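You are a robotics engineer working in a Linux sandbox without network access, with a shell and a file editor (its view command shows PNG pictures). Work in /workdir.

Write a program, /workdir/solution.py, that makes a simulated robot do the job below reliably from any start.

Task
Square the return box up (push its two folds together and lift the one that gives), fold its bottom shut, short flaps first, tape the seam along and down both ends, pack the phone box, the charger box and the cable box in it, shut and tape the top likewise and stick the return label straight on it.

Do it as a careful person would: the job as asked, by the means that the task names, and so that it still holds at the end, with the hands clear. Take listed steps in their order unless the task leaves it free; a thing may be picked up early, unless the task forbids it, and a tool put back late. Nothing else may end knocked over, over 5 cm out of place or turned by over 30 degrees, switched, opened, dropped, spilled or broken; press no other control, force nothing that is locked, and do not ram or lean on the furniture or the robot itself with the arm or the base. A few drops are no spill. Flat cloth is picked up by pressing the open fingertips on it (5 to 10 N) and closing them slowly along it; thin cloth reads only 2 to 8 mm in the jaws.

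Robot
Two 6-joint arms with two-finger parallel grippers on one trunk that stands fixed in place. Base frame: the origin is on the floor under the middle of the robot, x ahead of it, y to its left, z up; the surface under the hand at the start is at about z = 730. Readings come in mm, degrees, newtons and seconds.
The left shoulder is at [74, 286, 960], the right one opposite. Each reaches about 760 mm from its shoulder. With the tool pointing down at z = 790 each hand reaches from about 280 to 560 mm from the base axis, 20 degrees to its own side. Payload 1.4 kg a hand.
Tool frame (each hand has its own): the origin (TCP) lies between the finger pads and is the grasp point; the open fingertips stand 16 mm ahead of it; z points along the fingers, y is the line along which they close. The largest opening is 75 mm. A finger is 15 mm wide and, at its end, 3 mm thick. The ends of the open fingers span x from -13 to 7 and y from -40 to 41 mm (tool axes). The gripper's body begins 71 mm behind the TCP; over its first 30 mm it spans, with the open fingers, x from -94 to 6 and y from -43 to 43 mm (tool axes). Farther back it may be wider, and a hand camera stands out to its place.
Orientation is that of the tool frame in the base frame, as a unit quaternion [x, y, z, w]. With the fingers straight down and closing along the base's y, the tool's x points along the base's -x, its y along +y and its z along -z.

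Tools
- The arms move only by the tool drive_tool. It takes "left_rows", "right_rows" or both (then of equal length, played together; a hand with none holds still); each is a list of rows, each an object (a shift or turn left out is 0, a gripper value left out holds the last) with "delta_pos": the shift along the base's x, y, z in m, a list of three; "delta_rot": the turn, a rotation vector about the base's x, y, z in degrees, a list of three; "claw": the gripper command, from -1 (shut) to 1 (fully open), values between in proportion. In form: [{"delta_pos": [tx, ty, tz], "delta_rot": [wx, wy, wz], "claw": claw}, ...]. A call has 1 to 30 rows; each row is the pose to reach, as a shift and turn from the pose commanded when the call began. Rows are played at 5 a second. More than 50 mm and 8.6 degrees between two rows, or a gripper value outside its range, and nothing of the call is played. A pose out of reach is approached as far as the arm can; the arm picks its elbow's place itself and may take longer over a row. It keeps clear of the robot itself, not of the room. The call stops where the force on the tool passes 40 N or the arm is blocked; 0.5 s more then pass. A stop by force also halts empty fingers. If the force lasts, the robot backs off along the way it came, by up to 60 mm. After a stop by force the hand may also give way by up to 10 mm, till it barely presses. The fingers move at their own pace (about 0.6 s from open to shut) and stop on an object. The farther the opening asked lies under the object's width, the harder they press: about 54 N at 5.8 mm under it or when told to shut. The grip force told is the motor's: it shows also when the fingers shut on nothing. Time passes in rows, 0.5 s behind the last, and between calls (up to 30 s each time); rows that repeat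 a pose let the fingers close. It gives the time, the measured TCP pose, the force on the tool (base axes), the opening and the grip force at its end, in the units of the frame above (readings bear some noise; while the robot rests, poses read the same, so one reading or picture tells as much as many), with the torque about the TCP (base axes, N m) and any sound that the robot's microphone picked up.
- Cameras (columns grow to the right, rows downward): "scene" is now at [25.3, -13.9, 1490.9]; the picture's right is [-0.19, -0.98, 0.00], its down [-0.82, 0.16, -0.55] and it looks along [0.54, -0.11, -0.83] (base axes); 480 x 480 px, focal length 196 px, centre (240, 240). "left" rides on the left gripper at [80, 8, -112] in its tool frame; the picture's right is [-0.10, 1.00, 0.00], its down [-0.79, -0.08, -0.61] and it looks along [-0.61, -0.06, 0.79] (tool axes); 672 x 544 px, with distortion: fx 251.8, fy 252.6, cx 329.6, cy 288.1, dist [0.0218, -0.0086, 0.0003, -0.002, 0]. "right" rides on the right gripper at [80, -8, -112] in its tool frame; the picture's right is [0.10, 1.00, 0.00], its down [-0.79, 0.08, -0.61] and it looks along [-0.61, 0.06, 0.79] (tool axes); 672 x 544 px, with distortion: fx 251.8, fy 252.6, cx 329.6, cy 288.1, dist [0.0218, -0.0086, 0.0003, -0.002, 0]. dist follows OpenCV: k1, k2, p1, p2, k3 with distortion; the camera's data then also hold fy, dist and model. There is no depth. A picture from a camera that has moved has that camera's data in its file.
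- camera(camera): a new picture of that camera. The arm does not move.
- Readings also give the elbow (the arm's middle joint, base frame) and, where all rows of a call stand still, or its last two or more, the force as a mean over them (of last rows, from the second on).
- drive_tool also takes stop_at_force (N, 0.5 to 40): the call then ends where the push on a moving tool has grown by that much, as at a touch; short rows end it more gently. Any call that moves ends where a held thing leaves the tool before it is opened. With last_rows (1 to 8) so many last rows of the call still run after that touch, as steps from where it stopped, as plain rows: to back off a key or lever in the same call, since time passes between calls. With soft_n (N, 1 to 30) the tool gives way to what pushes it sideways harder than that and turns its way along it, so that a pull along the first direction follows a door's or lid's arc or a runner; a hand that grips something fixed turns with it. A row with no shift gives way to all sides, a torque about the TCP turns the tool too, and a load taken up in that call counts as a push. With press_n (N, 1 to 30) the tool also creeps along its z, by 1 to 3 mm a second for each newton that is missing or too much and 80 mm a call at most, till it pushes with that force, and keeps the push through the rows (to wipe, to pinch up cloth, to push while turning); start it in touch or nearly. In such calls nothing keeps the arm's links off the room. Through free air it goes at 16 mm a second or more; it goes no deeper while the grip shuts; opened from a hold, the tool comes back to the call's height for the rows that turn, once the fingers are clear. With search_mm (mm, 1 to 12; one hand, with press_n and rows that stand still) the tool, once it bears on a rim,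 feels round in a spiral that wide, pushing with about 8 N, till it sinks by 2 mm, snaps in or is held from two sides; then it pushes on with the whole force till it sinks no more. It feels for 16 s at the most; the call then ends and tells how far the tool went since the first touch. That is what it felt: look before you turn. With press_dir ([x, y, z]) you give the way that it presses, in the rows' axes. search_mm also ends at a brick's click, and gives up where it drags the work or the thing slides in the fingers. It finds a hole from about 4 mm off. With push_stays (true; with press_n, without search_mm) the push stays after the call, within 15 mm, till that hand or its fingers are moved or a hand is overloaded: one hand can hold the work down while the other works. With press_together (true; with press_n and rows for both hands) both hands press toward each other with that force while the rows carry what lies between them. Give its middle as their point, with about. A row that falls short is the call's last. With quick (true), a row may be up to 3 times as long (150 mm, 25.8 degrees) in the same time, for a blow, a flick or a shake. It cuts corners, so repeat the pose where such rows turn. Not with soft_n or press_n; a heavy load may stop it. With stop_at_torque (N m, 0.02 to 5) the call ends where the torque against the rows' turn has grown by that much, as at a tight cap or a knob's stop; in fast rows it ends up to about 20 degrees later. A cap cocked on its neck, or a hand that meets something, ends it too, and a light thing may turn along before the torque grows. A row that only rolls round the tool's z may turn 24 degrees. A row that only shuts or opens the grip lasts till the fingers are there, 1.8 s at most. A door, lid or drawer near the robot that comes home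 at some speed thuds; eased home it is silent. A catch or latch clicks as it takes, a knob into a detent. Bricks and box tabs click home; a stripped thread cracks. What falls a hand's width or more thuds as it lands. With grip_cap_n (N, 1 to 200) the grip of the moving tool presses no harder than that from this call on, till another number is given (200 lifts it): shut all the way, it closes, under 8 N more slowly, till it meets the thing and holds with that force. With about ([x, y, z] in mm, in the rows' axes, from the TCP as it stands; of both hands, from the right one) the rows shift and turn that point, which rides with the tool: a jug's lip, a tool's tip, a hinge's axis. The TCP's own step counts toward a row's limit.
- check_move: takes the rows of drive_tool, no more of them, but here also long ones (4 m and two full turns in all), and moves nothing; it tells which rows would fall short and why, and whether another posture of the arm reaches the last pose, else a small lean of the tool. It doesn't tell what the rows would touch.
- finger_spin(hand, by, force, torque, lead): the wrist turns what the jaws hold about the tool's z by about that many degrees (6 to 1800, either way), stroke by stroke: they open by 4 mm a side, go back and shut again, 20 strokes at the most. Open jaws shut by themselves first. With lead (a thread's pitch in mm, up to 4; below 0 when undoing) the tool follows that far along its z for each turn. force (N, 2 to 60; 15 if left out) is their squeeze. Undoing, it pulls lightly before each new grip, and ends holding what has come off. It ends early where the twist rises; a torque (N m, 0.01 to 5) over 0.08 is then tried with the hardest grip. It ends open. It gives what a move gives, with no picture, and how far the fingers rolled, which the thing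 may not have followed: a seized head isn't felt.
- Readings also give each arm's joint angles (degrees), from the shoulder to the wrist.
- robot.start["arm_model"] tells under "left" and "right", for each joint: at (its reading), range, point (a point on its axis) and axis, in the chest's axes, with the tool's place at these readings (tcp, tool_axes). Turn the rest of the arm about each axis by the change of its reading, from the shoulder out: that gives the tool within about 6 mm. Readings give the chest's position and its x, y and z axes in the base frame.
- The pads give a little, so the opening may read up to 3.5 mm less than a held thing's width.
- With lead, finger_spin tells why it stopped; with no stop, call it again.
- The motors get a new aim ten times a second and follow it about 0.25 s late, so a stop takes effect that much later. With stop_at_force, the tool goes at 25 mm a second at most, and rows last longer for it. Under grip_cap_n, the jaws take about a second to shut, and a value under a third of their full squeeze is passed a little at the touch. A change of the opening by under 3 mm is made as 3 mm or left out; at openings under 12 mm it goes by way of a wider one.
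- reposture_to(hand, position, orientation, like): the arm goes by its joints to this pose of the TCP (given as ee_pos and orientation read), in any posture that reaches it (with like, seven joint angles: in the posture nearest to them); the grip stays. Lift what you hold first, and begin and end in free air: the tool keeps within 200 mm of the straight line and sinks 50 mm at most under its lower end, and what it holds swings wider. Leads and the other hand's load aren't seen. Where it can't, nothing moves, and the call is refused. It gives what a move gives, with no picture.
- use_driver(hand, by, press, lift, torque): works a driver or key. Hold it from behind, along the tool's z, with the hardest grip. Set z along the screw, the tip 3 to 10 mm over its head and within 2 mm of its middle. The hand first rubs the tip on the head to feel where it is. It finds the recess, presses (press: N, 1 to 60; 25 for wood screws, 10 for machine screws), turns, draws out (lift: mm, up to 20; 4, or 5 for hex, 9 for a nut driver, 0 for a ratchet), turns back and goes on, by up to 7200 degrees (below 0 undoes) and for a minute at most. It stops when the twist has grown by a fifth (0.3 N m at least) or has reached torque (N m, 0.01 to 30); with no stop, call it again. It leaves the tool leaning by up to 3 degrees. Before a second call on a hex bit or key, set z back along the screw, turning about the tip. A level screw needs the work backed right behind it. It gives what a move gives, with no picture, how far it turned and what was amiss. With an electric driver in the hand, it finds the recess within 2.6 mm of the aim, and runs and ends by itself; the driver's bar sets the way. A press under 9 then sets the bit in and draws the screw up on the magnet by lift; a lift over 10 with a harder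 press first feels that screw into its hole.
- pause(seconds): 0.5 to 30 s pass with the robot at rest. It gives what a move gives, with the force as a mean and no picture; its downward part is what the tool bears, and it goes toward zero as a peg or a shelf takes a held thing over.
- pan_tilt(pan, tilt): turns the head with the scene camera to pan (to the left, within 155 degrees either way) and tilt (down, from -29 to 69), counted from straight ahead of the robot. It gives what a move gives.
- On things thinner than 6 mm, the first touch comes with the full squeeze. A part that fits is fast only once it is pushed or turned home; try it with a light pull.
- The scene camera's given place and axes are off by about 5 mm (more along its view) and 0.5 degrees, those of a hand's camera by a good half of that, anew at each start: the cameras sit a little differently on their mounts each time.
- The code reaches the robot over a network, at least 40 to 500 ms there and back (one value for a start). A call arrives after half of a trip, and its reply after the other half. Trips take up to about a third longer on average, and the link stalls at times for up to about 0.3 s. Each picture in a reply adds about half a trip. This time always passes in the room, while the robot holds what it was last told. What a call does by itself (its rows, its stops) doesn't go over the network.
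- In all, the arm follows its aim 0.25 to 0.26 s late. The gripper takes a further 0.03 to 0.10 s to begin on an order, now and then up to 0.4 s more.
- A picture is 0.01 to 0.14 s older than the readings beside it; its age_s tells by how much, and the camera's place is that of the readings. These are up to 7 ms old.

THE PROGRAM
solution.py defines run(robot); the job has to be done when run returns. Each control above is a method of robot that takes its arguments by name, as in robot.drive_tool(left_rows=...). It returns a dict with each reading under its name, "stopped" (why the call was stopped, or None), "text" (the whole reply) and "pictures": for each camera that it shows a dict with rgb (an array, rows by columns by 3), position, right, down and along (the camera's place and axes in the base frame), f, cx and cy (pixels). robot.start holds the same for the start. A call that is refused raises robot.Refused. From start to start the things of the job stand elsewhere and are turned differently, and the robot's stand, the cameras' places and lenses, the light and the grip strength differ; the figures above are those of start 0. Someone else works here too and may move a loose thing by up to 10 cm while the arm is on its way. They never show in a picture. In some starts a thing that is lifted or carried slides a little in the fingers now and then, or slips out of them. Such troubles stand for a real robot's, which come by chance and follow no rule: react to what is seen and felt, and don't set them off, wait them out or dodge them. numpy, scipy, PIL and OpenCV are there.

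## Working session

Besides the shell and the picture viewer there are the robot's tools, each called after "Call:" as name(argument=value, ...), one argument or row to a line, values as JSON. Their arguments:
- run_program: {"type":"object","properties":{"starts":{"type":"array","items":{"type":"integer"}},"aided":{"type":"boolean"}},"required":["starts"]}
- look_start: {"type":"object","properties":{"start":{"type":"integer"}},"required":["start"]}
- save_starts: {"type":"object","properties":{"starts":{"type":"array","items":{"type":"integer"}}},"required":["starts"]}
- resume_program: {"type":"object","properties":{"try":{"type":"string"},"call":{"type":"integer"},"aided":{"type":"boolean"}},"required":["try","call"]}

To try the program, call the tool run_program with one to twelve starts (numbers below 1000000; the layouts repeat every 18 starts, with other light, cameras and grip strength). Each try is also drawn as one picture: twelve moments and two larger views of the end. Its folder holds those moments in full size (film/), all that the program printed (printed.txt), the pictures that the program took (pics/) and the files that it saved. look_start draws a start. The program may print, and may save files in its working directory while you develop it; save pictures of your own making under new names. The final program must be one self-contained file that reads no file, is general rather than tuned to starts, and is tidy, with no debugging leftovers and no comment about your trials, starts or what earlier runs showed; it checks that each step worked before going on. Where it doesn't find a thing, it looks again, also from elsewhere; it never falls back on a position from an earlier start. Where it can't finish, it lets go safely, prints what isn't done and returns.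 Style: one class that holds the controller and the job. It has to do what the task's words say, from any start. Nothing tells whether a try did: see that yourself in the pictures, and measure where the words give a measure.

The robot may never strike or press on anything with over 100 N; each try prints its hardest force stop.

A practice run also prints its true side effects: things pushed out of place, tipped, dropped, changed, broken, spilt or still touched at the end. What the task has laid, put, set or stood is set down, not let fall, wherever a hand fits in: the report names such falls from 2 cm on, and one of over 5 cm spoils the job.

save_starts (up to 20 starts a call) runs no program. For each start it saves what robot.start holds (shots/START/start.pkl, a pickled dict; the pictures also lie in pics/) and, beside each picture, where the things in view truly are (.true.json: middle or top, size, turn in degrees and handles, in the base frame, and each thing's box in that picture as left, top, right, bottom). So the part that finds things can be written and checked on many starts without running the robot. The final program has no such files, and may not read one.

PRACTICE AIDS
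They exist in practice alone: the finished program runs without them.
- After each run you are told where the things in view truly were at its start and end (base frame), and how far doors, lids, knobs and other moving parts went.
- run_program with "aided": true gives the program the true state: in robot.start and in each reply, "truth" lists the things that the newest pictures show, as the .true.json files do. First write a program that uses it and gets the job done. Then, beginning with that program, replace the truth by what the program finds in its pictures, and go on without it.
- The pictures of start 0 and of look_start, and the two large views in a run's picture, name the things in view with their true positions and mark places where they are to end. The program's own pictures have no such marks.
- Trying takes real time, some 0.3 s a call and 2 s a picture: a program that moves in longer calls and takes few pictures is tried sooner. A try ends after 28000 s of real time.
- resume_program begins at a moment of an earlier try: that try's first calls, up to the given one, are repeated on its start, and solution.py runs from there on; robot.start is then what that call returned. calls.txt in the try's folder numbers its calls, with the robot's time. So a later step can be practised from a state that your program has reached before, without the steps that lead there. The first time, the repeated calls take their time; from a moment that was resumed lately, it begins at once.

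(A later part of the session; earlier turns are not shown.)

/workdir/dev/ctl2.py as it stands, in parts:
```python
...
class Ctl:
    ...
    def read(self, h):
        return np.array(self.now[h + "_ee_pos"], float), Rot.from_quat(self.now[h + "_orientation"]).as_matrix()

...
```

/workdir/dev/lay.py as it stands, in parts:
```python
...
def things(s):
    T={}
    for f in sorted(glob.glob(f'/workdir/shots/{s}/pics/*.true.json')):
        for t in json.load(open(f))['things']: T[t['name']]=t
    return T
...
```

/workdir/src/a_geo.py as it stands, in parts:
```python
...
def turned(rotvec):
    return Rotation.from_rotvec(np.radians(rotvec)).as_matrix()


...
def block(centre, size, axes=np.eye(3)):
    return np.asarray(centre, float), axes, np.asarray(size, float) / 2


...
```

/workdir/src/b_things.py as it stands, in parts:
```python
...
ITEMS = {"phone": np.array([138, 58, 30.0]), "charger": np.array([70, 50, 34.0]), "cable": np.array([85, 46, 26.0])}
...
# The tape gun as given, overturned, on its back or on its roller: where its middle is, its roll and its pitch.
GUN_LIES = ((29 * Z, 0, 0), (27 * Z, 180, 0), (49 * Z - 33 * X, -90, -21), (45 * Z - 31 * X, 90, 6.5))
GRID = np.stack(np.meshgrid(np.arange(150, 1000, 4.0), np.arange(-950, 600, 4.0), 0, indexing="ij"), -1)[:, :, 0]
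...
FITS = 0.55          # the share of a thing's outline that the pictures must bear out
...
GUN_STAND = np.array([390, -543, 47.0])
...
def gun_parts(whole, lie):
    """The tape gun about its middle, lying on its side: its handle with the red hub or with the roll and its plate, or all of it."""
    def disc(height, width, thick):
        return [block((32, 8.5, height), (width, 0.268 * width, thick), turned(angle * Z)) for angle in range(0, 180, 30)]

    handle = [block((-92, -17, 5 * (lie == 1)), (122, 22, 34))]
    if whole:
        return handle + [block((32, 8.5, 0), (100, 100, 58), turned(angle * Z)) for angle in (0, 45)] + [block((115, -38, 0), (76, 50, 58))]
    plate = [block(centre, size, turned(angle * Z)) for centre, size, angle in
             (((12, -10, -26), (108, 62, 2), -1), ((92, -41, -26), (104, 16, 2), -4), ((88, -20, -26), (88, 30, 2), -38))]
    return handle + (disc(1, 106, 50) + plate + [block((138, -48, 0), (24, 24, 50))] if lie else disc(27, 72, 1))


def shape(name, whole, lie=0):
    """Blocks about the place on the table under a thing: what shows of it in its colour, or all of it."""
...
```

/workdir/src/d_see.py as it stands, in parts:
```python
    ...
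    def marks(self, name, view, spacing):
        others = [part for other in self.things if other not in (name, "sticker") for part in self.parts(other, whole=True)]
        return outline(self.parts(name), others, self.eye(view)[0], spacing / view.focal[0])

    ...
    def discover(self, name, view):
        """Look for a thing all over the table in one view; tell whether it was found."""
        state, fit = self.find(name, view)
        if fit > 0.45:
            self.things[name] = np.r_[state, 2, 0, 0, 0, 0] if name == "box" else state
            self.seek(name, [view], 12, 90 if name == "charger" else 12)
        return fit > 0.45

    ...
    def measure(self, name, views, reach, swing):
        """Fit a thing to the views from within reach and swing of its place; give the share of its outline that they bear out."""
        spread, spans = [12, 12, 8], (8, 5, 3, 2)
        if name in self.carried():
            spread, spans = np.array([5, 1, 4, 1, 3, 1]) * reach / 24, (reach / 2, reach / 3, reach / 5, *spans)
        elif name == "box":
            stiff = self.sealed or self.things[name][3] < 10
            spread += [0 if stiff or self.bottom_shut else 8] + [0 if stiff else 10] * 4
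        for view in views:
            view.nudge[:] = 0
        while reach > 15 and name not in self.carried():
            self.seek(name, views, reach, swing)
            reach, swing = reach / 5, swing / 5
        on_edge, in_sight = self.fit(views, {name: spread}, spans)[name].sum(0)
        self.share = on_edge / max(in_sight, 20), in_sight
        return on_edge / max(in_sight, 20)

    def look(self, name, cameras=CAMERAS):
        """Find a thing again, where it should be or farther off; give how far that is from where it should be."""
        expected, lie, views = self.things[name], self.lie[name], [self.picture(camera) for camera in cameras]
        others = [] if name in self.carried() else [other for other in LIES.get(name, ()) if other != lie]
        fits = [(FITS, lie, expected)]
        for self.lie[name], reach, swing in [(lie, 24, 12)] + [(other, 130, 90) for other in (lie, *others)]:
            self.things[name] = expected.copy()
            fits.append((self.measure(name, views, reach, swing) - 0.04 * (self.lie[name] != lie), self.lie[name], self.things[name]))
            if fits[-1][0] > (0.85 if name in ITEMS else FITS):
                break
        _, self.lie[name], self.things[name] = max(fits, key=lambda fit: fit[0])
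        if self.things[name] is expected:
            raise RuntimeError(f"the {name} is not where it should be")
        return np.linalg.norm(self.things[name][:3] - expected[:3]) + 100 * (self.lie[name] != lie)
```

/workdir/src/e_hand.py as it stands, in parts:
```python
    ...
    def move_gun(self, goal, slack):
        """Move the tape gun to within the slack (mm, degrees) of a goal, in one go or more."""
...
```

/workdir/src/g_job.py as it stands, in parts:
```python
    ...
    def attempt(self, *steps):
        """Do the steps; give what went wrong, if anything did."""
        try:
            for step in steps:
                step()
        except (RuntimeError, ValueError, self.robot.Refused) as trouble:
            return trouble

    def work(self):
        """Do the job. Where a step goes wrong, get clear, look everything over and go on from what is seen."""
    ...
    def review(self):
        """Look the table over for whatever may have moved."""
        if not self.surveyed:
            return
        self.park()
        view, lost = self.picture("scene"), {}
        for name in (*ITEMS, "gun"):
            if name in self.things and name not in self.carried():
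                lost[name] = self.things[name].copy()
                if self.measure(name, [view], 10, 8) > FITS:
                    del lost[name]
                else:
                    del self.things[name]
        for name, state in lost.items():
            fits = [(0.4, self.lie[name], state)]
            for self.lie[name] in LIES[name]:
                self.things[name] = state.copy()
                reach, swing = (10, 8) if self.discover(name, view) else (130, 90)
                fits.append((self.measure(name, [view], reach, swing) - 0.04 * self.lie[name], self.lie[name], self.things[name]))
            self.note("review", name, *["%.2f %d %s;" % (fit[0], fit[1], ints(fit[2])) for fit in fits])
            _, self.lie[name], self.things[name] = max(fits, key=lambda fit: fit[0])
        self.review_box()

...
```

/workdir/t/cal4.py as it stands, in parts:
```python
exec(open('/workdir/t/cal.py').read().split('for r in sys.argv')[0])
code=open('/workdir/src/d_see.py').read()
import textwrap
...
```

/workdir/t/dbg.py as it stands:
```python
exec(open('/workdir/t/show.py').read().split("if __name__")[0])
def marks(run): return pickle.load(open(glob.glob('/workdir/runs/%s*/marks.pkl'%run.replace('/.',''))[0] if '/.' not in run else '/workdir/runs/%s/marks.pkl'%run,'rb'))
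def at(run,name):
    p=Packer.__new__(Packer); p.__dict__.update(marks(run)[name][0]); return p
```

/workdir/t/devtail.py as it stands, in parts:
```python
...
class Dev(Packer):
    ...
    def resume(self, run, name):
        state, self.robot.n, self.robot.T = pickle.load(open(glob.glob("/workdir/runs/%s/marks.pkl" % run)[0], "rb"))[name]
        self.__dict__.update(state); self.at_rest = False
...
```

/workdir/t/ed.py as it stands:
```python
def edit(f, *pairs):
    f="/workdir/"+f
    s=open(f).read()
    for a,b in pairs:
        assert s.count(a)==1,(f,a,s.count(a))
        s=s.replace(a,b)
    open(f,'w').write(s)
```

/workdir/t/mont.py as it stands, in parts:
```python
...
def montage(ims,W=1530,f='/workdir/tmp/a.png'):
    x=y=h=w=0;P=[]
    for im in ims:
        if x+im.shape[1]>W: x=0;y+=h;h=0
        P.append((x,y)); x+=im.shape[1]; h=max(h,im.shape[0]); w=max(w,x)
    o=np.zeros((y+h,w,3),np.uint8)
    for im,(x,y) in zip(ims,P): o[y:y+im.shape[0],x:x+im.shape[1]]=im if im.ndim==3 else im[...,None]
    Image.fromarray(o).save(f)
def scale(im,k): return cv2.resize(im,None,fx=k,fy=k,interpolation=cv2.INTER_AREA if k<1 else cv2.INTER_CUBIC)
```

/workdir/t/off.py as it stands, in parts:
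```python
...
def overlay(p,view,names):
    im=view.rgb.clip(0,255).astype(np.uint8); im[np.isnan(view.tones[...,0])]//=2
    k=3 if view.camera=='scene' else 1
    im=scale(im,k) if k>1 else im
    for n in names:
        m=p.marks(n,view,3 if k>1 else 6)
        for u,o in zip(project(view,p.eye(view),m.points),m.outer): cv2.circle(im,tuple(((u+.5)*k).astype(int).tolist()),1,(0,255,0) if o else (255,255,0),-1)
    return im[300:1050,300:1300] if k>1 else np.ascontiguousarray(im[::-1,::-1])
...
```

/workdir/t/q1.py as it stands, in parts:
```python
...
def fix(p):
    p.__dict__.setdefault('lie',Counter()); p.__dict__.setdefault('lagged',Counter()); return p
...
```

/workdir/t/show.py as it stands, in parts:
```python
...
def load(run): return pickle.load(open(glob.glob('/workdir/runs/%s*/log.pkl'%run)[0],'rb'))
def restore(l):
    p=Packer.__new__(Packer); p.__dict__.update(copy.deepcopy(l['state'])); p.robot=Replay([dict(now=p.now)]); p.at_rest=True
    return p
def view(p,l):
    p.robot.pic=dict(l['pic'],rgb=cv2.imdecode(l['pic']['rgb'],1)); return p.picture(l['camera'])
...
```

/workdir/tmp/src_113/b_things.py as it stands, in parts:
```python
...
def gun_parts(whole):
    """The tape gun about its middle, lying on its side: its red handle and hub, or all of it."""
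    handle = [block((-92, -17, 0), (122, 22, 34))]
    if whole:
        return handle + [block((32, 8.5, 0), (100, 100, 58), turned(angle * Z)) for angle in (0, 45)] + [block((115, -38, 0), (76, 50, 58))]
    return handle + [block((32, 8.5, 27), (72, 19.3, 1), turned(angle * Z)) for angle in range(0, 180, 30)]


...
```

View /workdir/tmp/a.png

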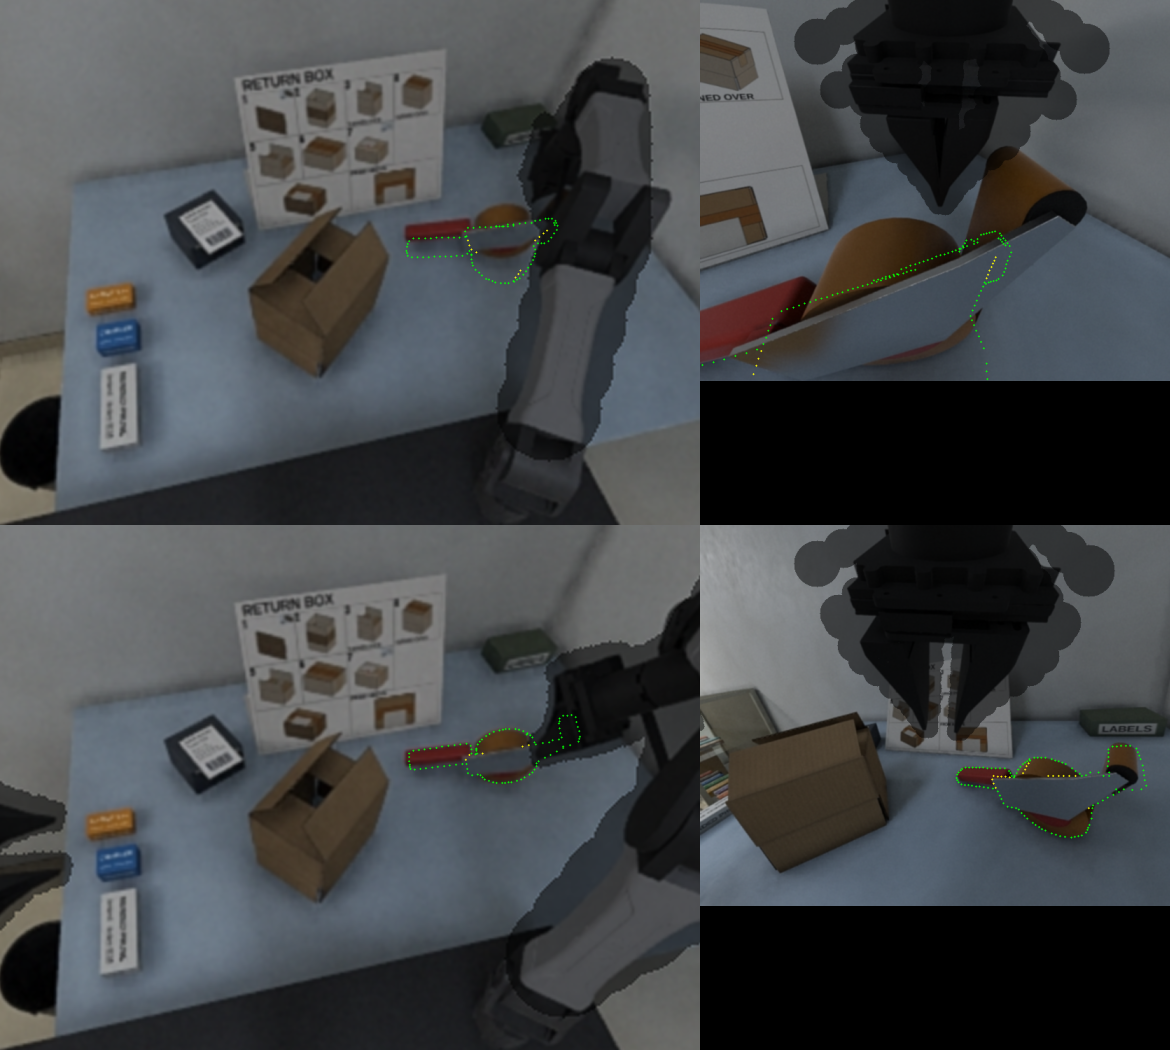

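```bash
cd /workdir/t; cat > q3.py <<'EOF'
exec(open('/workdir/t/q1.py').read().split('if 1:')[0])
A=load('113_start120'); B=load('114_start120'); S=[]
for L,i,lie,st in ((A,60,1,(603,-398,106)),(A,61,1,(605,-397,106)),(A,62,1,(603,-398,106)),(B,6,1,(399,-549,104)),(B,7,1,(399,-549,104)),(B,8,1,(393,-548,105)),(B,12,2,(523,-554,-112)),(B,15,2,(523,-554,-112)),(B,17,2,(523,-554,-112))):
    p=fix(restore(L[i])); v=view(p,L[i]); p.lie['gun']=lie; S.append((p,v,np.array(st,float)))
P=dict(hx=-92,hy=-17,hl=122,hw=22,hh=34,hz=0,rx=32,ry=8.5,rd=106,rt=50,rz=1,ax=12,ay=-10,al=108,aw=62,bx=86,by=-40,bl=100,bw=16,ba=-4,cx=88,cy=-20,cl=88,cw=30,ca=-38,pz=-26,ox=128,oy=-44,od=26,ot=50,z1=27,t1=0,z2=49,p2=-21)
def gun_parts(whole,lie,G=gun_parts):
    if whole or not lie: return G(whole,lie)
    g=SimpleNamespace(**P)
    return ([block((g.hx,g.hy,g.hz),(g.hl,g.hw,g.hh))]+[block((g.rx,g.ry,g.rz),(g.rd,.268*g.rd,g.rt),turned(a*Z)) for a in range(0,180,30)]
       +[block((g.ax,g.ay,g.pz),(g.al,g.aw,2)),block((g.bx,g.by,g.pz),(g.bl,g.bw,2),turned(g.ba*Z)),block((g.cx,g.cy,g.pz),(g.cl,g.cw,2),turned(g.ca*Z)),block((g.ox,g.oy,g.rz),(g.od,g.od,g.ot))])
def score():
    global GUN_LIES
    GUN_LIES=((29*Z,0,0),(P['z1']*Z,180,0),(P['z2']*Z-33*X,-90,P['p2']))
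    out=[]
    for p,v,st in S:
        p.things['gun']=st.copy(); out.append(p.measure('gun',[v],10,8))
    return np.array(out)
best=score(); print(best.round(2)); t=time.time()
for step in (4,2,2):
    for k in P:
        if k in ('t1','rx','ry','hx'): continue
        for d in (step,-step):
            P[k]+=d; s=score()
            if s.sum()>best.sum()+0.02: best=s; break
            P[k]-=d
    print(best.round(2),P,time.time()-t,flush=True)
score()
montage([scale(overlay(p,v,['gun']),.7) for p,v,_ in S if v.camera!='scene'])
EOF
python3 q3.py
```

```text
[0.62 0.89 0.63 0.78 0.54 0.77 0.65 0.57 0.16]
[0.67 0.84 0.68 0.88 0.57 0.8  0.65 0.63 0.22] {'hx': -92, 'hy': -17, 'hl': 118, 'hw': 22, 'hh': 34, 'hz': 0, 'rx': 32, 'ry': 8.5, 'rd': 106, 'rt': 50, 'rz': 1, 'ax': 12, 'ay': -6, 'al': 108, 'aw': 62, 'bx': 86, 'by': -40, 'bl': 100, 'bw': 16, 'ba': -4, 'cx': 88, 'cy': -20, 'cl': 88, 'cw': 30, 'ca': -38, 'pz': -26, 'ox': 132, 'oy': -48, 'od': 22, 'ot': 50, 'z1': 23, 't1': 0, 'z2': 49, 'p2': -21} 26.38202691078186
[0.67 0.87 0.65 0.86 0.62 0.91 0.74 0.62 0.24] {'hx': -92, 'hy': -17, 'hl': 118, 'hw': 20, 'hh': 34, 'hz': 0, 'rx': 32, 'ry': 8.5, 'rd': 104, 'rt': 50, 'rz': 1, 'ax': 12, 'ay': -6, 'al': 108, 'aw': 62, 'bx': 86, 'by': -40, 'bl': 100, 'bw': 16, 'ba': -4, 'cx': 88, 'cy': -20, 'cl': 88, 'cw': 30, 'ca': -38, 'pz': -26, 'ox': 132, 'oy': -48, 'od': 22, 'ot': 48, 'z1': 23, 't1': 0, 'z2': 49, 'p2': -21} 52.86800503730774
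[0.67 0.87 0.65 0.86 0.62 0.91 0.74 0.62 0.24] {'hx': -92, 'hy': -17, 'hl': 118, 'hw': 20, 'hh': 34, 'hz': 0, 'rx': 32, 'ry': 8.5, 'rd': 104, 'rt': 50, 'rz': 1, 'ax': 12, 'ay': -6, 'al': 108, 'aw': 62, 'bx': 86, 'by': -40, 'bl': 100, 'bw': 16, 'ba': -4, 'cx': 88, 'cy': -20, 'cl': 88, 'cw': 30, 'ca': -38, 'pz': -26, 'ox': 132, 'oy': -48, 'od': 22, 'ot': 48, 'z1': 23, 't1': 0, 'z2': 49, 'p2': -21} 78.68419694900513
```

View /workdir/tmp/a.png

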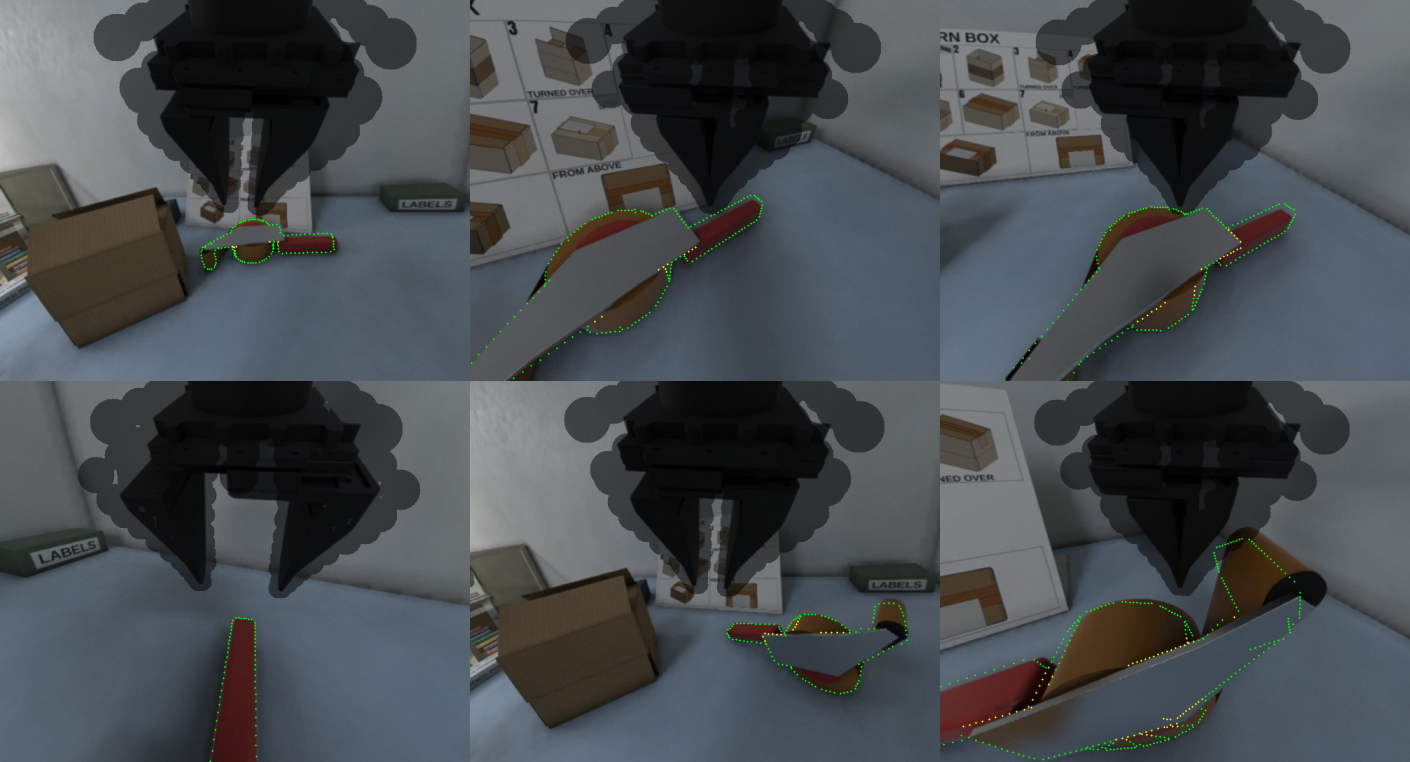

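```bash
cd /workdir; cat > t/e1.py <<'EOF'
from ed import edit
edit('src/b_things.py',
('(27 * Z, 180, 0)','(23 * Z, 180, 0)'),
('block((-92, -17, 5 * (lie == 1)), (122, 22, 34))','block((-92, -17, 0), (122, 22, 34))'),
('((12, -10, -26), (108, 62, 2), -1), ((92, -41, -26), (104, 16, 2), -4)','((12, -6, -26), (108, 62, 2), 0), ((86, -40, -26), (100, 16, 2), -4)'),
('disc(1, 106, 50) + plate + [block((138, -48, 0), (24, 24, 50))]','disc(1, 104, 50) + plate + [block((132, -48, 1), (22, 22, 48))]'))
edit('src/d_see.py',
('''        fits = [(FITS, lie, expected)]''','''        fits = [(FITS - 0.12 * bool(lie), lie, expected)]'''),
('''(0.85 if name in ITEMS else FITS)''','''(0.85 if name in ITEMS or self.lie[name] else FITS)'''))
edit('src/g_job.py',
('''(10, 8) if self.discover(name, view) else (130, 90)''','''(40, 30) if self.discover(name, view) else (130, 90)'''))
EOF
PYTHONPATH=t python3 t/e1.py; cat > t/s2.py <<'EOF'


RESUME, LOUD, RETRY, PEEK, STOP = None, True, 3, ("hung", "down"), None
def script(p):
    global STOP
    now = p.robot.start["time"]
    for run, mark, STOP in (("113_start120", "seal1", "lay_down0"), ("113_start118", "phone1", "charger0"), ("113_start113", "charger1", "cable0"), ("114_start120", "seal1", "lay_down0")):
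        if abs(pickle.load(open("/workdir/runs/%s/marks.pkl" % run, "rb"))[mark][0]["now"]["time"] - now) < 1.5:
            p.resume(run, mark); print(run)
            break
    p.attempt(p.review)
    p.work()
EOF
./mk s2; cd t; cat > q3.py <<'EOF'
exec(open('/workdir/t/q1.py').read().split('if 1:')[0])
for r,m in (("113_start120", "seal1"), ("113_start118", "phone1"), ("113_start113", "charger1"), ("114_start120", "seal1")): print(at(r+'/.',m).now['time'])
def rev(run,i):
    L=load(run); p=fix(restore(L[i])); v=view(p,L[i]); p.park=lambda:0; p.picture=lambda c:v; p.review_box=lambda:0; p.note=lambda *a:print(*a); p.review()
rev('114_start120',12); rev('113_start120',57); rev('113_start118',90); rev('113_start113',77)
EOF
python3 q3.py
```

```text
2042 solution.py
646.0
895.6
802.5
766.6Traceback (most recent call last):
  File "/workdir/t/q3.py", line 5, in <module>
    rev('114_start120',12); rev('113_start120',57); rev('113_start118',90); rev('113_start113',77)
    ~~~^^^^^^^^^^^^^^^^^^^
  File "/workdir/t/q3.py", line 4, in rev
    L=load(run); p=fix(restore(L[i])); v=view(p,L[i]); p.park=lambda:0; p.picture=lambda c:v; p.review_box=lambda:0; p.note=lambda *a:print(*a); p.review()
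                                                                                                                                                 ~~~~~~~~^^
  File "<string>", line 1860, in review
NameError: name 'ints' is not defined. Did you mean: 'int'?
```

```bash
cd /workdir/t; sed -i 's/^def rev/ints=lambda v:" ".join("%d"%x for x in v)\ndef rev/' q3.py; python3 q3.py | tail -n +5
```

```text
review gun 0.40 1 391 -547 105; 0.37 0 551 -426 88; 0.35 1 549 -606 115; 0.35 2 508 -405 115; 0.37 3 520 -553 -114;
review gun 0.40 0 577 -462 105; 0.31 0 588 -499 115; 0.79 1 606 -395 105; 0.48 2 672 -379 138; 0.17 3 609 -450 -66;
review phone 0.40 0 437 166 -2; 0.39 0 337 167 0; 0.88 1 323 156 -16; 0.36 2 312 159 -15;
review charger 0.40 0 466 209 90; 1.00 0 443 229 -112; 0.66 1 442 225 -111; 0.78 2 432 222 -106;
review charger 0.40 0 465 212 90; 0.73 0 452 193 -77; 0.96 1 442 189 -78; 0.45 2 436 191 -101;
```

```bash
cd /workdir; cat > t/e1.py <<'EOF'
from ed import edit
edit('src/g_job.py',
('''                reach, swing = (40, 30) if self.discover(name, view) else (130, 90)
                fits.append((self.measure(name, [view], reach, swing) - 0.04 * self.lie[name], self.lie[name], self.things[name]))
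''','''                reach = 40 if self.discover(name, view) and name in ITEMS else 130
                for self.things[name] in self.things[name] + np.outer((0, 180), Z):
                    fits.append((self.measure(name, [view], reach, 90) - 0.04 * bool(self.lie[name]), self.lie[name], self.things[name]))
'''))
EOF
PYTHONPATH=t python3 t/e1.py; ./mk s2; cd t; time python3 q3.py | tail -n +5
```

```text
2043 solution.py
review gun 0.40 1 391 -547 105; 0.35 0 551 -427 87; 0.28 0 553 -436 223; 0.26 1 609 -590 86; 0.47 1 549 -549 263; 0.26 2 585 -451 90; 0.67 2 521 -558 249; 0.45 3 520 -552 -115; 0.37 3 596 -585 90;
review gun 0.40 0 577 -462 105; 0.31 0 588 -499 115; 0.24 0 575 -458 310; 0.79 1 607 -396 105; 0.84 1 689 -369 338; 0.52 2 672 -379 138; 0.30 2 657 -388 274; 0.45 3 667 -381 -46; 0.43 3 653 -369 140;
review phone 0.40 0 437 166 -2; 0.44 0 337 167 0; 0.44 0 337 167 179; 0.85 1 323 156 -16; 0.85 1 323 156 163; 0.38 2 311 159 -16; 0.38 2 311 159 163;
review charger 0.40 0 466 209 90; 1.00 0 443 229 -112; 1.00 0 443 229 67; 0.66 1 444 228 -109; 0.66 1 444 228 70; 0.82 2 432 222 -106; 0.82 2 432 222 73;
review charger 0.40 0 465 212 90; 0.73 0 452 193 -77; 0.73 0 452 193 102; 0.96 1 442 189 -78; 0.96 1 442 189 101; 0.49 2 436 191 -101; 0.49 2 436 191 78;
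real	0m16.023s
user	0m15.310s
sys	0m0.220s
```

```bash
cd /workdir; cat runs/11[23]_*/full.txt | grep " gun " | grep -v FAIL | awk '{print $NF, $(NF-1), $2}' | sort -n | head -8; cat > t/e1.py <<'EOF'
from ed import edit
edit('src/d_see.py',
('''        self.share = on_edge / max(in_sight, 20), in_sight
        return on_edge / max(in_sight, 20)
''','''        self.share = on_edge / max(in_sight, 20), in_sight
        return on_edge / max(in_sight, 50 if name == "gun" else 20)
'''))
EOF
PYTHONPATH=t python3 t/e1.py; ./mk s2; cd t; time python3 q3.py | tail -n +5 | head -2
```

```text
13:18:58 t0 look#131
13:18:58 t0 look#143
13:18:59 t0 look#136
13:19:34 t0 look#134
13:19:35 t0 look#175
13:19:36 t0 look#127
13:20:11 t0 look#131
13:20:11 t0 look#139
2043 solution.py
review gun 0.40 1 391 -547 105; 0.35 0 551 -427 87; 0.28 0 553 -436 223; 0.26 1 609 -590 86; 0.47 1 549 -549 263; 0.26 2 585 -451 90; 0.67 2 521 -558 249; 0.45 3 520 -552 -115; 0.37 3 596 -585 90;
review gun 0.40 0 577 -462 105; 0.31 0 588 -499 115; 0.24 0 575 -458 310; 0.79 1 607 -396 105; 0.42 1 689 -369 338; 0.52 2 672 -379 138; 0.30 2 657 -388 274; 0.45 3 667 -381 -46; 0.43 3 653 -369 140;
real	0m15.919s
user	0m15.467s
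sys	0m0.220s
```

```bash
cd /workdir; cat runs/11[23]_*/full.txt | grep -E "(look|inhand)#[0-9]+ gun " | grep -v "FAIL\|@" | awk '{print $NF, $(NF-1), $2}' | sort -n | head -5
```

```text
67 0.84 inhand#104
68 0.65 inhand#66
68 0.76 inhand#104
68 0.82 inhand#68
69 0.74 inhand#73
```

Call:
resume_program(
  try="113_start120",
  call=289,
  aided=true,
)

```text
start 120: the program ran to its end; ended at 1186 s after 229 calls; force stops 0; side effects: none; picture: runs/115_start120/film.png
truly, at the start (base frame, mm): phone box middle [406.0, 109.0, 745.0], turned 163.0 degrees; return box inside top [492.0, -236.0, 803.0], turned -103.0 degrees; charger box middle [324.0, -121.0, 747.0], turned 32.0 degrees; cable box middle [449.0, -18.0, 743.0], turned 35.0 degrees; return label middle [642.0, 12.0, 805.0], turned -65.0 degrees; return box back bottom flap middle [420.0, -363.0, 741.0], turned to 0.0 degrees (shut 90.0, open 0.0); return box front bottom flap middle [451.0, -227.0, 732.0], turned to 0.0 degrees (shut 90.0, open 0.0); return box left bottom flap middle [460.0, -203.0, 738.0], turned to 0.0 degrees (shut 90.0, open 0.0); return box right bottom flap middle [418.0, -388.0, 734.0], turned to -0.0 degrees (shut 90.0, open 0.0); return box back wall middle [499.0, -381.0, 741.0], turned to 178.0 degrees (shut 90.0, open 0.0); return box left wall middle [536.0, -220.0, 738.0], turned to 2.0 degrees (shut 90.0, open 0.0); return box left top flap middle [611.0, -237.0, 738.0], turned to 0.0 degrees (shut 90.0, open 0.0); return box back top flap middle [579.0, -399.0, 741.0], turned to 0.0 degrees (shut 90.0, open 0.0); return box front top flap middle [610.0, -263.0, 732.0], turned to 0.0 degrees (shut 90.0, open 0.0); label feeder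 middle [666.0, 23.0, 767.0], turned -65.0 degrees; box leaflet middle [769.0, -293.0, 863.0], turned -89.0 degrees
truly, at the end (base frame, mm): return box middle [311.0, -261.0, 846.0], turned 11.0 degrees; phone box middle [331.0, 207.0, 745.0], turned 179.0 degrees; return box inside top [297.0, -190.0, 886.0], turned 11.0 degrees; charger box middle [463.0, 209.0, 747.0], turned -90.0 degrees; cable box middle [553.0, 224.0, 743.0], turned -90.0 degrees; return label middle [642.0, 12.0, 805.0], turned -65.0 degrees; return box front bottom flap middle [306.0, -240.0, 921.0], turned to 37.2 degrees (shut 90.0, open 0.0); return box left bottom flap middle [236.0, -202.0, 891.0], turned to 85.3 degrees (shut 90.0, open 0.0); return box right bottom flap middle [357.0, -178.0, 891.0], turned to 85.3 degrees (shut 90.0, open 0.0); return box back bottom flap middle [287.0, -141.0, 921.0], turned to 37.3 degrees (shut 90.0, open 0.0); return box left wall middle [202.0, -209.0, 846.0], turned to 89.9 degrees (shut 90.0, open 0.0); return box front top flap middle [311.0, -260.0, 765.0], turned to 0.7 degrees (shut 90.0, open 0.0)
truly, parts that move: return box back bottom flap turns from 90 (shut) to 0 (open) degrees: 0 at the start, 0 to 66.6 on the way, 37.3 at the end; return box front bottom flap turns from 90 (shut) to 0 (open) degrees: 0 at the start, 0 to 48.4 on the way, 37.2 at the end; return box left bottom flap turns from 90 (shut) to 0 (open) degrees: 0 at the start, 0 to 88.4 on the way, 85.3 at the end; return box right bottom flap turns from 90 (shut) to 0 (open) degrees: -0 at the start, -0 to 87.8 on the way, 85.3 at the end; return box back wall turns from 90 (shut) to 0 (open) degrees: 178 at the start, 89.4 to 178 on the way, 90.1 at the end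; return box left wall turns from 90 (shut) to 0 (open) degrees: 2 at the start, 2 to 90.6 on the way, 89.9 at the end; return box left top flap turns from 90 (shut) to 0 (open) degrees: 0 at the start, 0 to 0 on the way, 0 at the end; return box back top flap turns from 90 (shut) to 0 (open) degrees: 0 at the start, 0 to 0.8 on the way, 0.5 at the end
@ review0 0
@ survey0 0
gauge [-1.   3.3 -0. ] share 0.51
TROUBLE 53 RuntimeError('the gun is nowhere to be seen') ['survey:985']
@ survey1 59
gauge [-1.   0.9 -0.2] share 0.56
TROUBLE 112 RuntimeError('the gun is nowhere to be seen') ['survey:985']
@ survey2 118
gauge [-0.3  2.7  0.1] share 0.55
TROUBLE 171 RuntimeError('the gun is nowhere to be seen') ['survey:985']
@ survey3 176
gauge [-1.5  0.9 -0.2] share 0.59
TROUBLE 229 RuntimeError('the gun is nowhere to be seen') ['survey:985']
ERR 229 KeyboardInterrupt() [('script', 2043), ('work', 1813), ('attempt', 2014)]
end 229 t1186 cpu 86 pics 60 15:35:01 15:47:58
```

Call:
resume_program(
  try="113_start118",
  call=441,
  aided=true,
)

```text
start 118: the program ran to its end; ended at 1052 s after 77 calls; force stops 0; side effects: none; picture: runs/116_start118/film.png
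truly, at the start (base frame, mm): phone box middle [496.0, 140.0, 745.0], turned -58.0 degrees; return box inside top [352.0, -255.0, 803.0], turned -122.0 degrees; charger box middle [420.0, -50.0, 747.0], turned -134.0 degrees; cable box middle [717.0, 56.0, 743.0], turned 158.0 degrees; return label middle [626.0, -78.0, 805.0], turned -107.0 degrees; return box left bottom flap middle [333.0, -213.0, 738.0], turned to 0.0 degrees (shut 90.0, open 0.0); return box front bottom flap middle [317.0, -233.0, 732.0], turned to 0.0 degrees (shut 90.0, open 0.0); return box back bottom flap middle [242.0, -351.0, 741.0], turned to 0.0 degrees (shut 90.0, open 0.0); return box left wall middle [399.0, -254.0, 738.0], turned to 2.0 degrees (shut 90.0, open 0.0); return box back wall middle [311.0, -394.0, 741.0], turned to 178.0 degrees (shut 90.0, open 0.0); return box left top flap middle [465.0, -295.0, 738.0], turned to 0.0 degrees (shut 90.0, open 0.0); return box front top flap middle [455.0, -319.0, 732.0], turned to 0.0 degrees (shut 90.0, open 0.0); return box back top flap middle [380.0, -437.0, 741.0], turned to 0.0 degrees (shut 90.0, open 0.0); label feeder middle [651.0, -86.0, 767.0], turned -107.0 degrees
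truly, at the end (base frame, mm): return box middle [418.0, -38.0, 777.0], turned -118.0 degrees; phone box middle [359.0, -7.0, 752.0], turned -119.0 degrees; return box inside top [354.0, -4.0, 738.0], turned -118.0 degrees; charger box middle [441.0, 228.0, 747.0], turned 67.0 degrees; cable box middle [554.0, 227.0, 743.0], turned 90.0 degrees; return label middle [626.0, -78.0, 805.0], turned -107.0 degrees; return box front top flap middle [418.0, -38.0, 859.0], turned to 0.2 degrees (shut 90.0, open 0.0); return box right top flap middle [309.0, -90.0, 855.0], turned to -0.0 degrees (shut 90.0, open 0.0); return box back top flap middle [291.0, 29.0, 859.0], turned to 0.4 degrees (shut 90.0, open 0.0); return box left top flap middle [399.0, 82.0, 855.0], turned to 0.0 degrees (shut 90.0, open 0.0); return box right wall middle [309.0, -90.0, 777.0], turned to 89.9 degrees (shut 90.0, open 0.0); return box back wall middle [291.0, 29.0, 777.0], turned to 90.1 degrees (shut 90.0, open 0.0); return box left wall middle [399.0, 82.0, 777.0], turned to 89.9 degrees (shut 90.0, open 0.0); return box right bottom flap middle [326.0, -58.0, 735.0], turned to 89.7 degrees (shut 90.0, open 0.0); return box front bottom flap middle [386.0, -21.0, 732.0], turned to 90.1 degrees (shut 90.0, open 0.0); return box back bottom flap middle [322.0, 13.0, 732.0], turned to 90.0 degrees (shut 90.0, open 0.0)
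truly, parts that move: return box left bottom flap turns from 90 (shut) to 0 (open) degrees: 0 at the start, 0 to 116.9 on the way, 89.7 at the end; return box front bottom flap turns from 90 (shut) to 0 (open) degrees: 0 at the start, -0.8 to 90.3 on the way, 90.1 at the end; return box back bottom flap turns from 90 (shut) to 0 (open) degrees: 0 at the start, -28.3 to 90.3 on the way, 90 at the end; return box left wall turns from 90 (shut) to 0 (open) degrees: 2 at the start, 2 to 135 on the way, 89.9 at the end; return box back wall turns from 90 (shut) to 0 (open) degrees: 178 at the start, 45 to 178 on the way, 90.1 at the end; return box left top flap turns from 90 (shut) to 0 (open) degrees: 0 at the start, 0 to 0 on the way, 0 at the end; return box front top flap turns from 90 (shut) to 0 (open) degrees: 0 at the start, -18.8 to 7.3 on the way, 0.2 at the end; return box back top flap turns from 90 (shut) to 0 (open) degrees: 0 at the start, -1.1 to 0.8 on the way, 0.4 at the end
113_start118
@ review0 441
   review phone 0.40 0 330 178 -14; 0.44 0 337 167 0; 0.44 0 337 167 180; 0.85 1 324 156 -17; 0.85 1 324 156 163; 0.35 2 313 159 -17; 0.35 2 313 159 163; l[1 1 -2] w22.0 r[0 -1 -4] w47.7
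   review 0.90 s 90 -3 0 -1 1; 0.89 s 90 -3 0 -1 1; l[-1 0 -1] w22.0 r[0 0 3] w47.7
@ phone0 451
look#4 phone  324 155 -17 | err 2 2 -1 | exp 0 1 0 | 0.91 85
   slid [ 0.4  4.2 -0. ] l[4 2 7] w0.0 r[-1 -1 -4] w47.7
   slid [ -5.4 -21.1  -0. ] l[-17 -3 1] w0.0 r[-1 -1 -4] w47.7
   slid [ 9.6 -4.3  0. ] l[-17 -14 -11] w0.0 r[-1 -1 -4] w47.7
look#6 phone  328 171 -15 | err 2 4 0 | exp 3 10 -2 | 1.00 104
look#8 phone  324 173 -15 | err -3 6 0 | exp 5 -2 0 | 0.95 91
   slid [-10.    0.5  -0. ] l[-1 0 -3] w0.0 r[-4 9 9] w0.0
   slid [-3.1 -6.3 -0. ] l[-1 0 -3] w0.0 r[-11 9 11] w0.0
   slid [-3.3 -6.8 -0. ] l[-1 0 -3] w0.0 r[-19 9 11] w0.0
look#10 phone  299 187 -15 | err -2 4 0 | exp -10 4 0 | 1.00 96
look#12 phone  301 184 -15 | err 1 1 0 | exp -2 3 0 | 1.00 84
look#13 phone  328 236 90 | err 2 2 0 | exp 2 4 0 | 0.23 77
look#14 phone  325 237 90 | err 0 3 -1 | exp 3 -1 1 | 0.96 82
   over l[1 1 4] w57.9 r[0 0 -1] w0.0
look#15 box  355 -6 -117 90 0 1 1 2 | err 0 0 0 0 0 1 0 1 | exp 0 0 0 | 0.88 116
   packed l[1 8 7] w66.0 r[0 0 -1] w0.0
@ charger0 518
ERR 518 KeyboardInterrupt() [('script', 2043), ('work', 1813), ('attempt', 2009)]
end 518 t1052 cpu 15 pics 18 15:49:47 16:12:49
```

```bash
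cd /workdir; cat > t/s2.py <<'EOF'


RESUME, LOUD, RETRY, PEEK, STOP = ("113_start120", "seal1"), True, 0, ("hung", "down"), None
def script(p):
    p.things["gun"], p.lie["gun"] = np.array([605, -396, 106.]), 1
    p.mark("go")
    p.move_gun(GUN_STAND, (25, 8))
    p.mark("turned")
    print(p.attempt(p.seal), p.sealed)
EOF
./mk s2
```

```text
2040 solution.py
```

Call:
resume_program(
  try="113_start120",
  call=289,
  aided=true,
)

```text
start 120: the program ran to its end; ended at 730 s after 39 calls; force stops 0; side effects: none; picture: runs/117_start120/film.png
truly, at the start (base frame, mm): phone box middle [406.0, 109.0, 745.0], turned 163.0 degrees; return box inside top [492.0, -236.0, 803.0], turned -103.0 degrees; charger box middle [324.0, -121.0, 747.0], turned 32.0 degrees; cable box middle [449.0, -18.0, 743.0], turned 35.0 degrees; return label middle [642.0, 12.0, 805.0], turned -65.0 degrees; return box back bottom flap middle [420.0, -363.0, 741.0], turned to 0.0 degrees (shut 90.0, open 0.0); return box front bottom flap middle [451.0, -227.0, 732.0], turned to 0.0 degrees (shut 90.0, open 0.0); return box left bottom flap middle [460.0, -203.0, 738.0], turned to 0.0 degrees (shut 90.0, open 0.0); return box right bottom flap middle [418.0, -388.0, 734.0], turned to -0.0 degrees (shut 90.0, open 0.0); return box back wall middle [499.0, -381.0, 741.0], turned to 178.0 degrees (shut 90.0, open 0.0); return box left wall middle [536.0, -220.0, 738.0], turned to 2.0 degrees (shut 90.0, open 0.0); return box left top flap middle [611.0, -237.0, 738.0], turned to 0.0 degrees (shut 90.0, open 0.0); return box back top flap middle [579.0, -399.0, 741.0], turned to 0.0 degrees (shut 90.0, open 0.0); return box front top flap middle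 [610.0, -263.0, 732.0], turned to 0.0 degrees (shut 90.0, open 0.0); label feeder middle [666.0, 23.0, 767.0], turned -65.0 degrees; box leaflet middle [769.0, -293.0, 863.0], turned -89.0 degrees
truly, at the end (base frame, mm): return box middle [376.0, -203.0, 846.0], turned -49.0 degrees; phone box middle [331.0, 207.0, 745.0], turned 179.0 degrees; return box inside top [430.0, -155.0, 886.0], turned -49.0 degrees; charger box middle [463.0, 209.0, 747.0], turned -90.0 degrees; cable box middle [553.0, 224.0, 743.0], turned -90.0 degrees; return label middle [642.0, 12.0, 805.0], turned -65.0 degrees; red tape gun middle [387.0, -733.0, 779.0], turned -57.0 degrees; return box front top flap middle [376.0, -202.0, 765.0], turned to 0.9 degrees (shut 90.0, open 0.0); return box right top flap middle [494.0, -228.0, 769.0], turned to -0.0 degrees (shut 90.0, open 0.0); return box right wall middle [494.0, -228.0, 846.0], turned to 89.7 degrees (shut 90.0, open 0.0); return box front bottom flap middle [393.0, -188.0, 920.0], turned to 39.1 degrees (shut 90.0, open 0.0)
truly, parts that move: return box back bottom flap turns from 90 (shut) to 0 (open) degrees: 0 at the start, 0 to 41.3 on the way, 41.3 at the end; return box front bottom flap turns from 90 (shut) to 0 (open) degrees: 0 at the start, 0 to 39.1 on the way, 39.1 at the end; return box left bottom flap turns from 90 (shut) to 0 (open) degrees: 0 at the start, 0 to 85.7 on the way, 85.7 at the end; return box right bottom flap turns from 90 (shut) to 0 (open) degrees: -0 at the start, -0 to 86 on the way, 86 at the end; return box back wall turns from 90 (shut) to 0 (open) degrees: 178 at the start, 90.3 to 178 on the way, 90.3 at the end; return box left wall turns from 90 (shut) to 0 (open) degrees: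 2 at the start, 2 to 89.7 on the way, 89.7 at the end; return box left top flap turns from 90 (shut) to 0 (open) degrees: 0 at the start, 0 to 0 on the way, 0 at the end; return box back top flap turns from 90 (shut) to 0 (open) degrees: 0 at the start, 0 to 0.7 on the way, 0.7 at the end
@ go 289
look#0 gun  598 -397 105 | err -6 3 -1 | exp 7 1 1 | 0.36 154
   slid [-3.7 13.6 -0. ] l[1 -3 -3] w51.5 r[13 -6 9] w0.0
   slid [-3.7 13.  -0. ] l[1 -3 -3] w51.5 r[25 -12 10] w0.0
   slid [ 3.4  9.7 -0. ] l[1 -3 -3] w51.5 r[30 -21 11] w0.0
look#2 gun  395 -551 101 | err -1 4 -2 | exp -5 8 5 | 0.17 259
look#4 gun  389 -550 103 | err -8 5 0 | exp 7 -1 -2 | 0.89 56
   hung l[0 -2 -3] w51.5 r[1 -3 4] w21.8
solution.py:1964: RuntimeWarning: Mean of empty slice
  return np.r_[np.nanmean([E(sides[0]) + u / 2, E(sides[2]) + w / 2], 0)[:2], bearing(u), wrap(bearing(w) - bearing(u)), [F(s) for s in sides]]
peek#5 truth ? ? ? ? ? ? ? ? mine 430 -154 -50 90 84 86 39 43
   hung l[0 -2 -2] w51.5 r[3 -1 -2] w21.8
peek#8 truth 430 -153 ? ? ? 86 39 41 mine 430 -154 -50 90 84 86 39 43
  ! 326 drive_tool [('stopped', 'stopped in row 13 (right hand): the held thing left the tool; the commanded pose is now the measured one')]
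ERR 328 RuntimeError('stopped in row 13 (right hand): the held thing left the tool; the commanded pose is now the measured one') [('script', 2038), ('move_gun', 1288), ('turn_gun_over', 1260), ('go', 568), ('play', 597)]
end 328 t729 cpu 5 pics 11 16:14:16 16:15:55
```

```bash
cd /workdir/t; cat > q4.py <<'EOF'
exec(open('/workdir/t/q1.py').read().split('if 1:')[0])
L=load(sys.argv[1]); ims=[]
for i in eval(sys.argv[2]):
    p=fix(restore(L[i])); v=view(p,L[i]); im=np.clip(v.rgb*1.5,0,255).astype(np.uint8)
    if v.camera=='scene': im=cv2.resize(im[100:340,240:480],(480,480),interpolation=cv2.INTER_CUBIC)
    else: im=cv2.resize(im,(593,480))
    cv2.putText(im,str(i),(5,25),0,.8,(255,255,0),2); ims.append(cv2.copyMakeBorder(im,0,0,0,593-im.shape[1],0))
montage([scale(i,.7) for i in ims])
EOF
python3 q4.py 117_start120 '(5,7,8,10)'; ls ../runs/117_start120/film
```

```text
00_647s.png
01_647s.png
02_658s.png
03_658s.png
04_682s.png
05_682s.png
06_706s.png
07_706s.png
08_715s.png
09_715s.png
10_730s.png
11_730s.png
```

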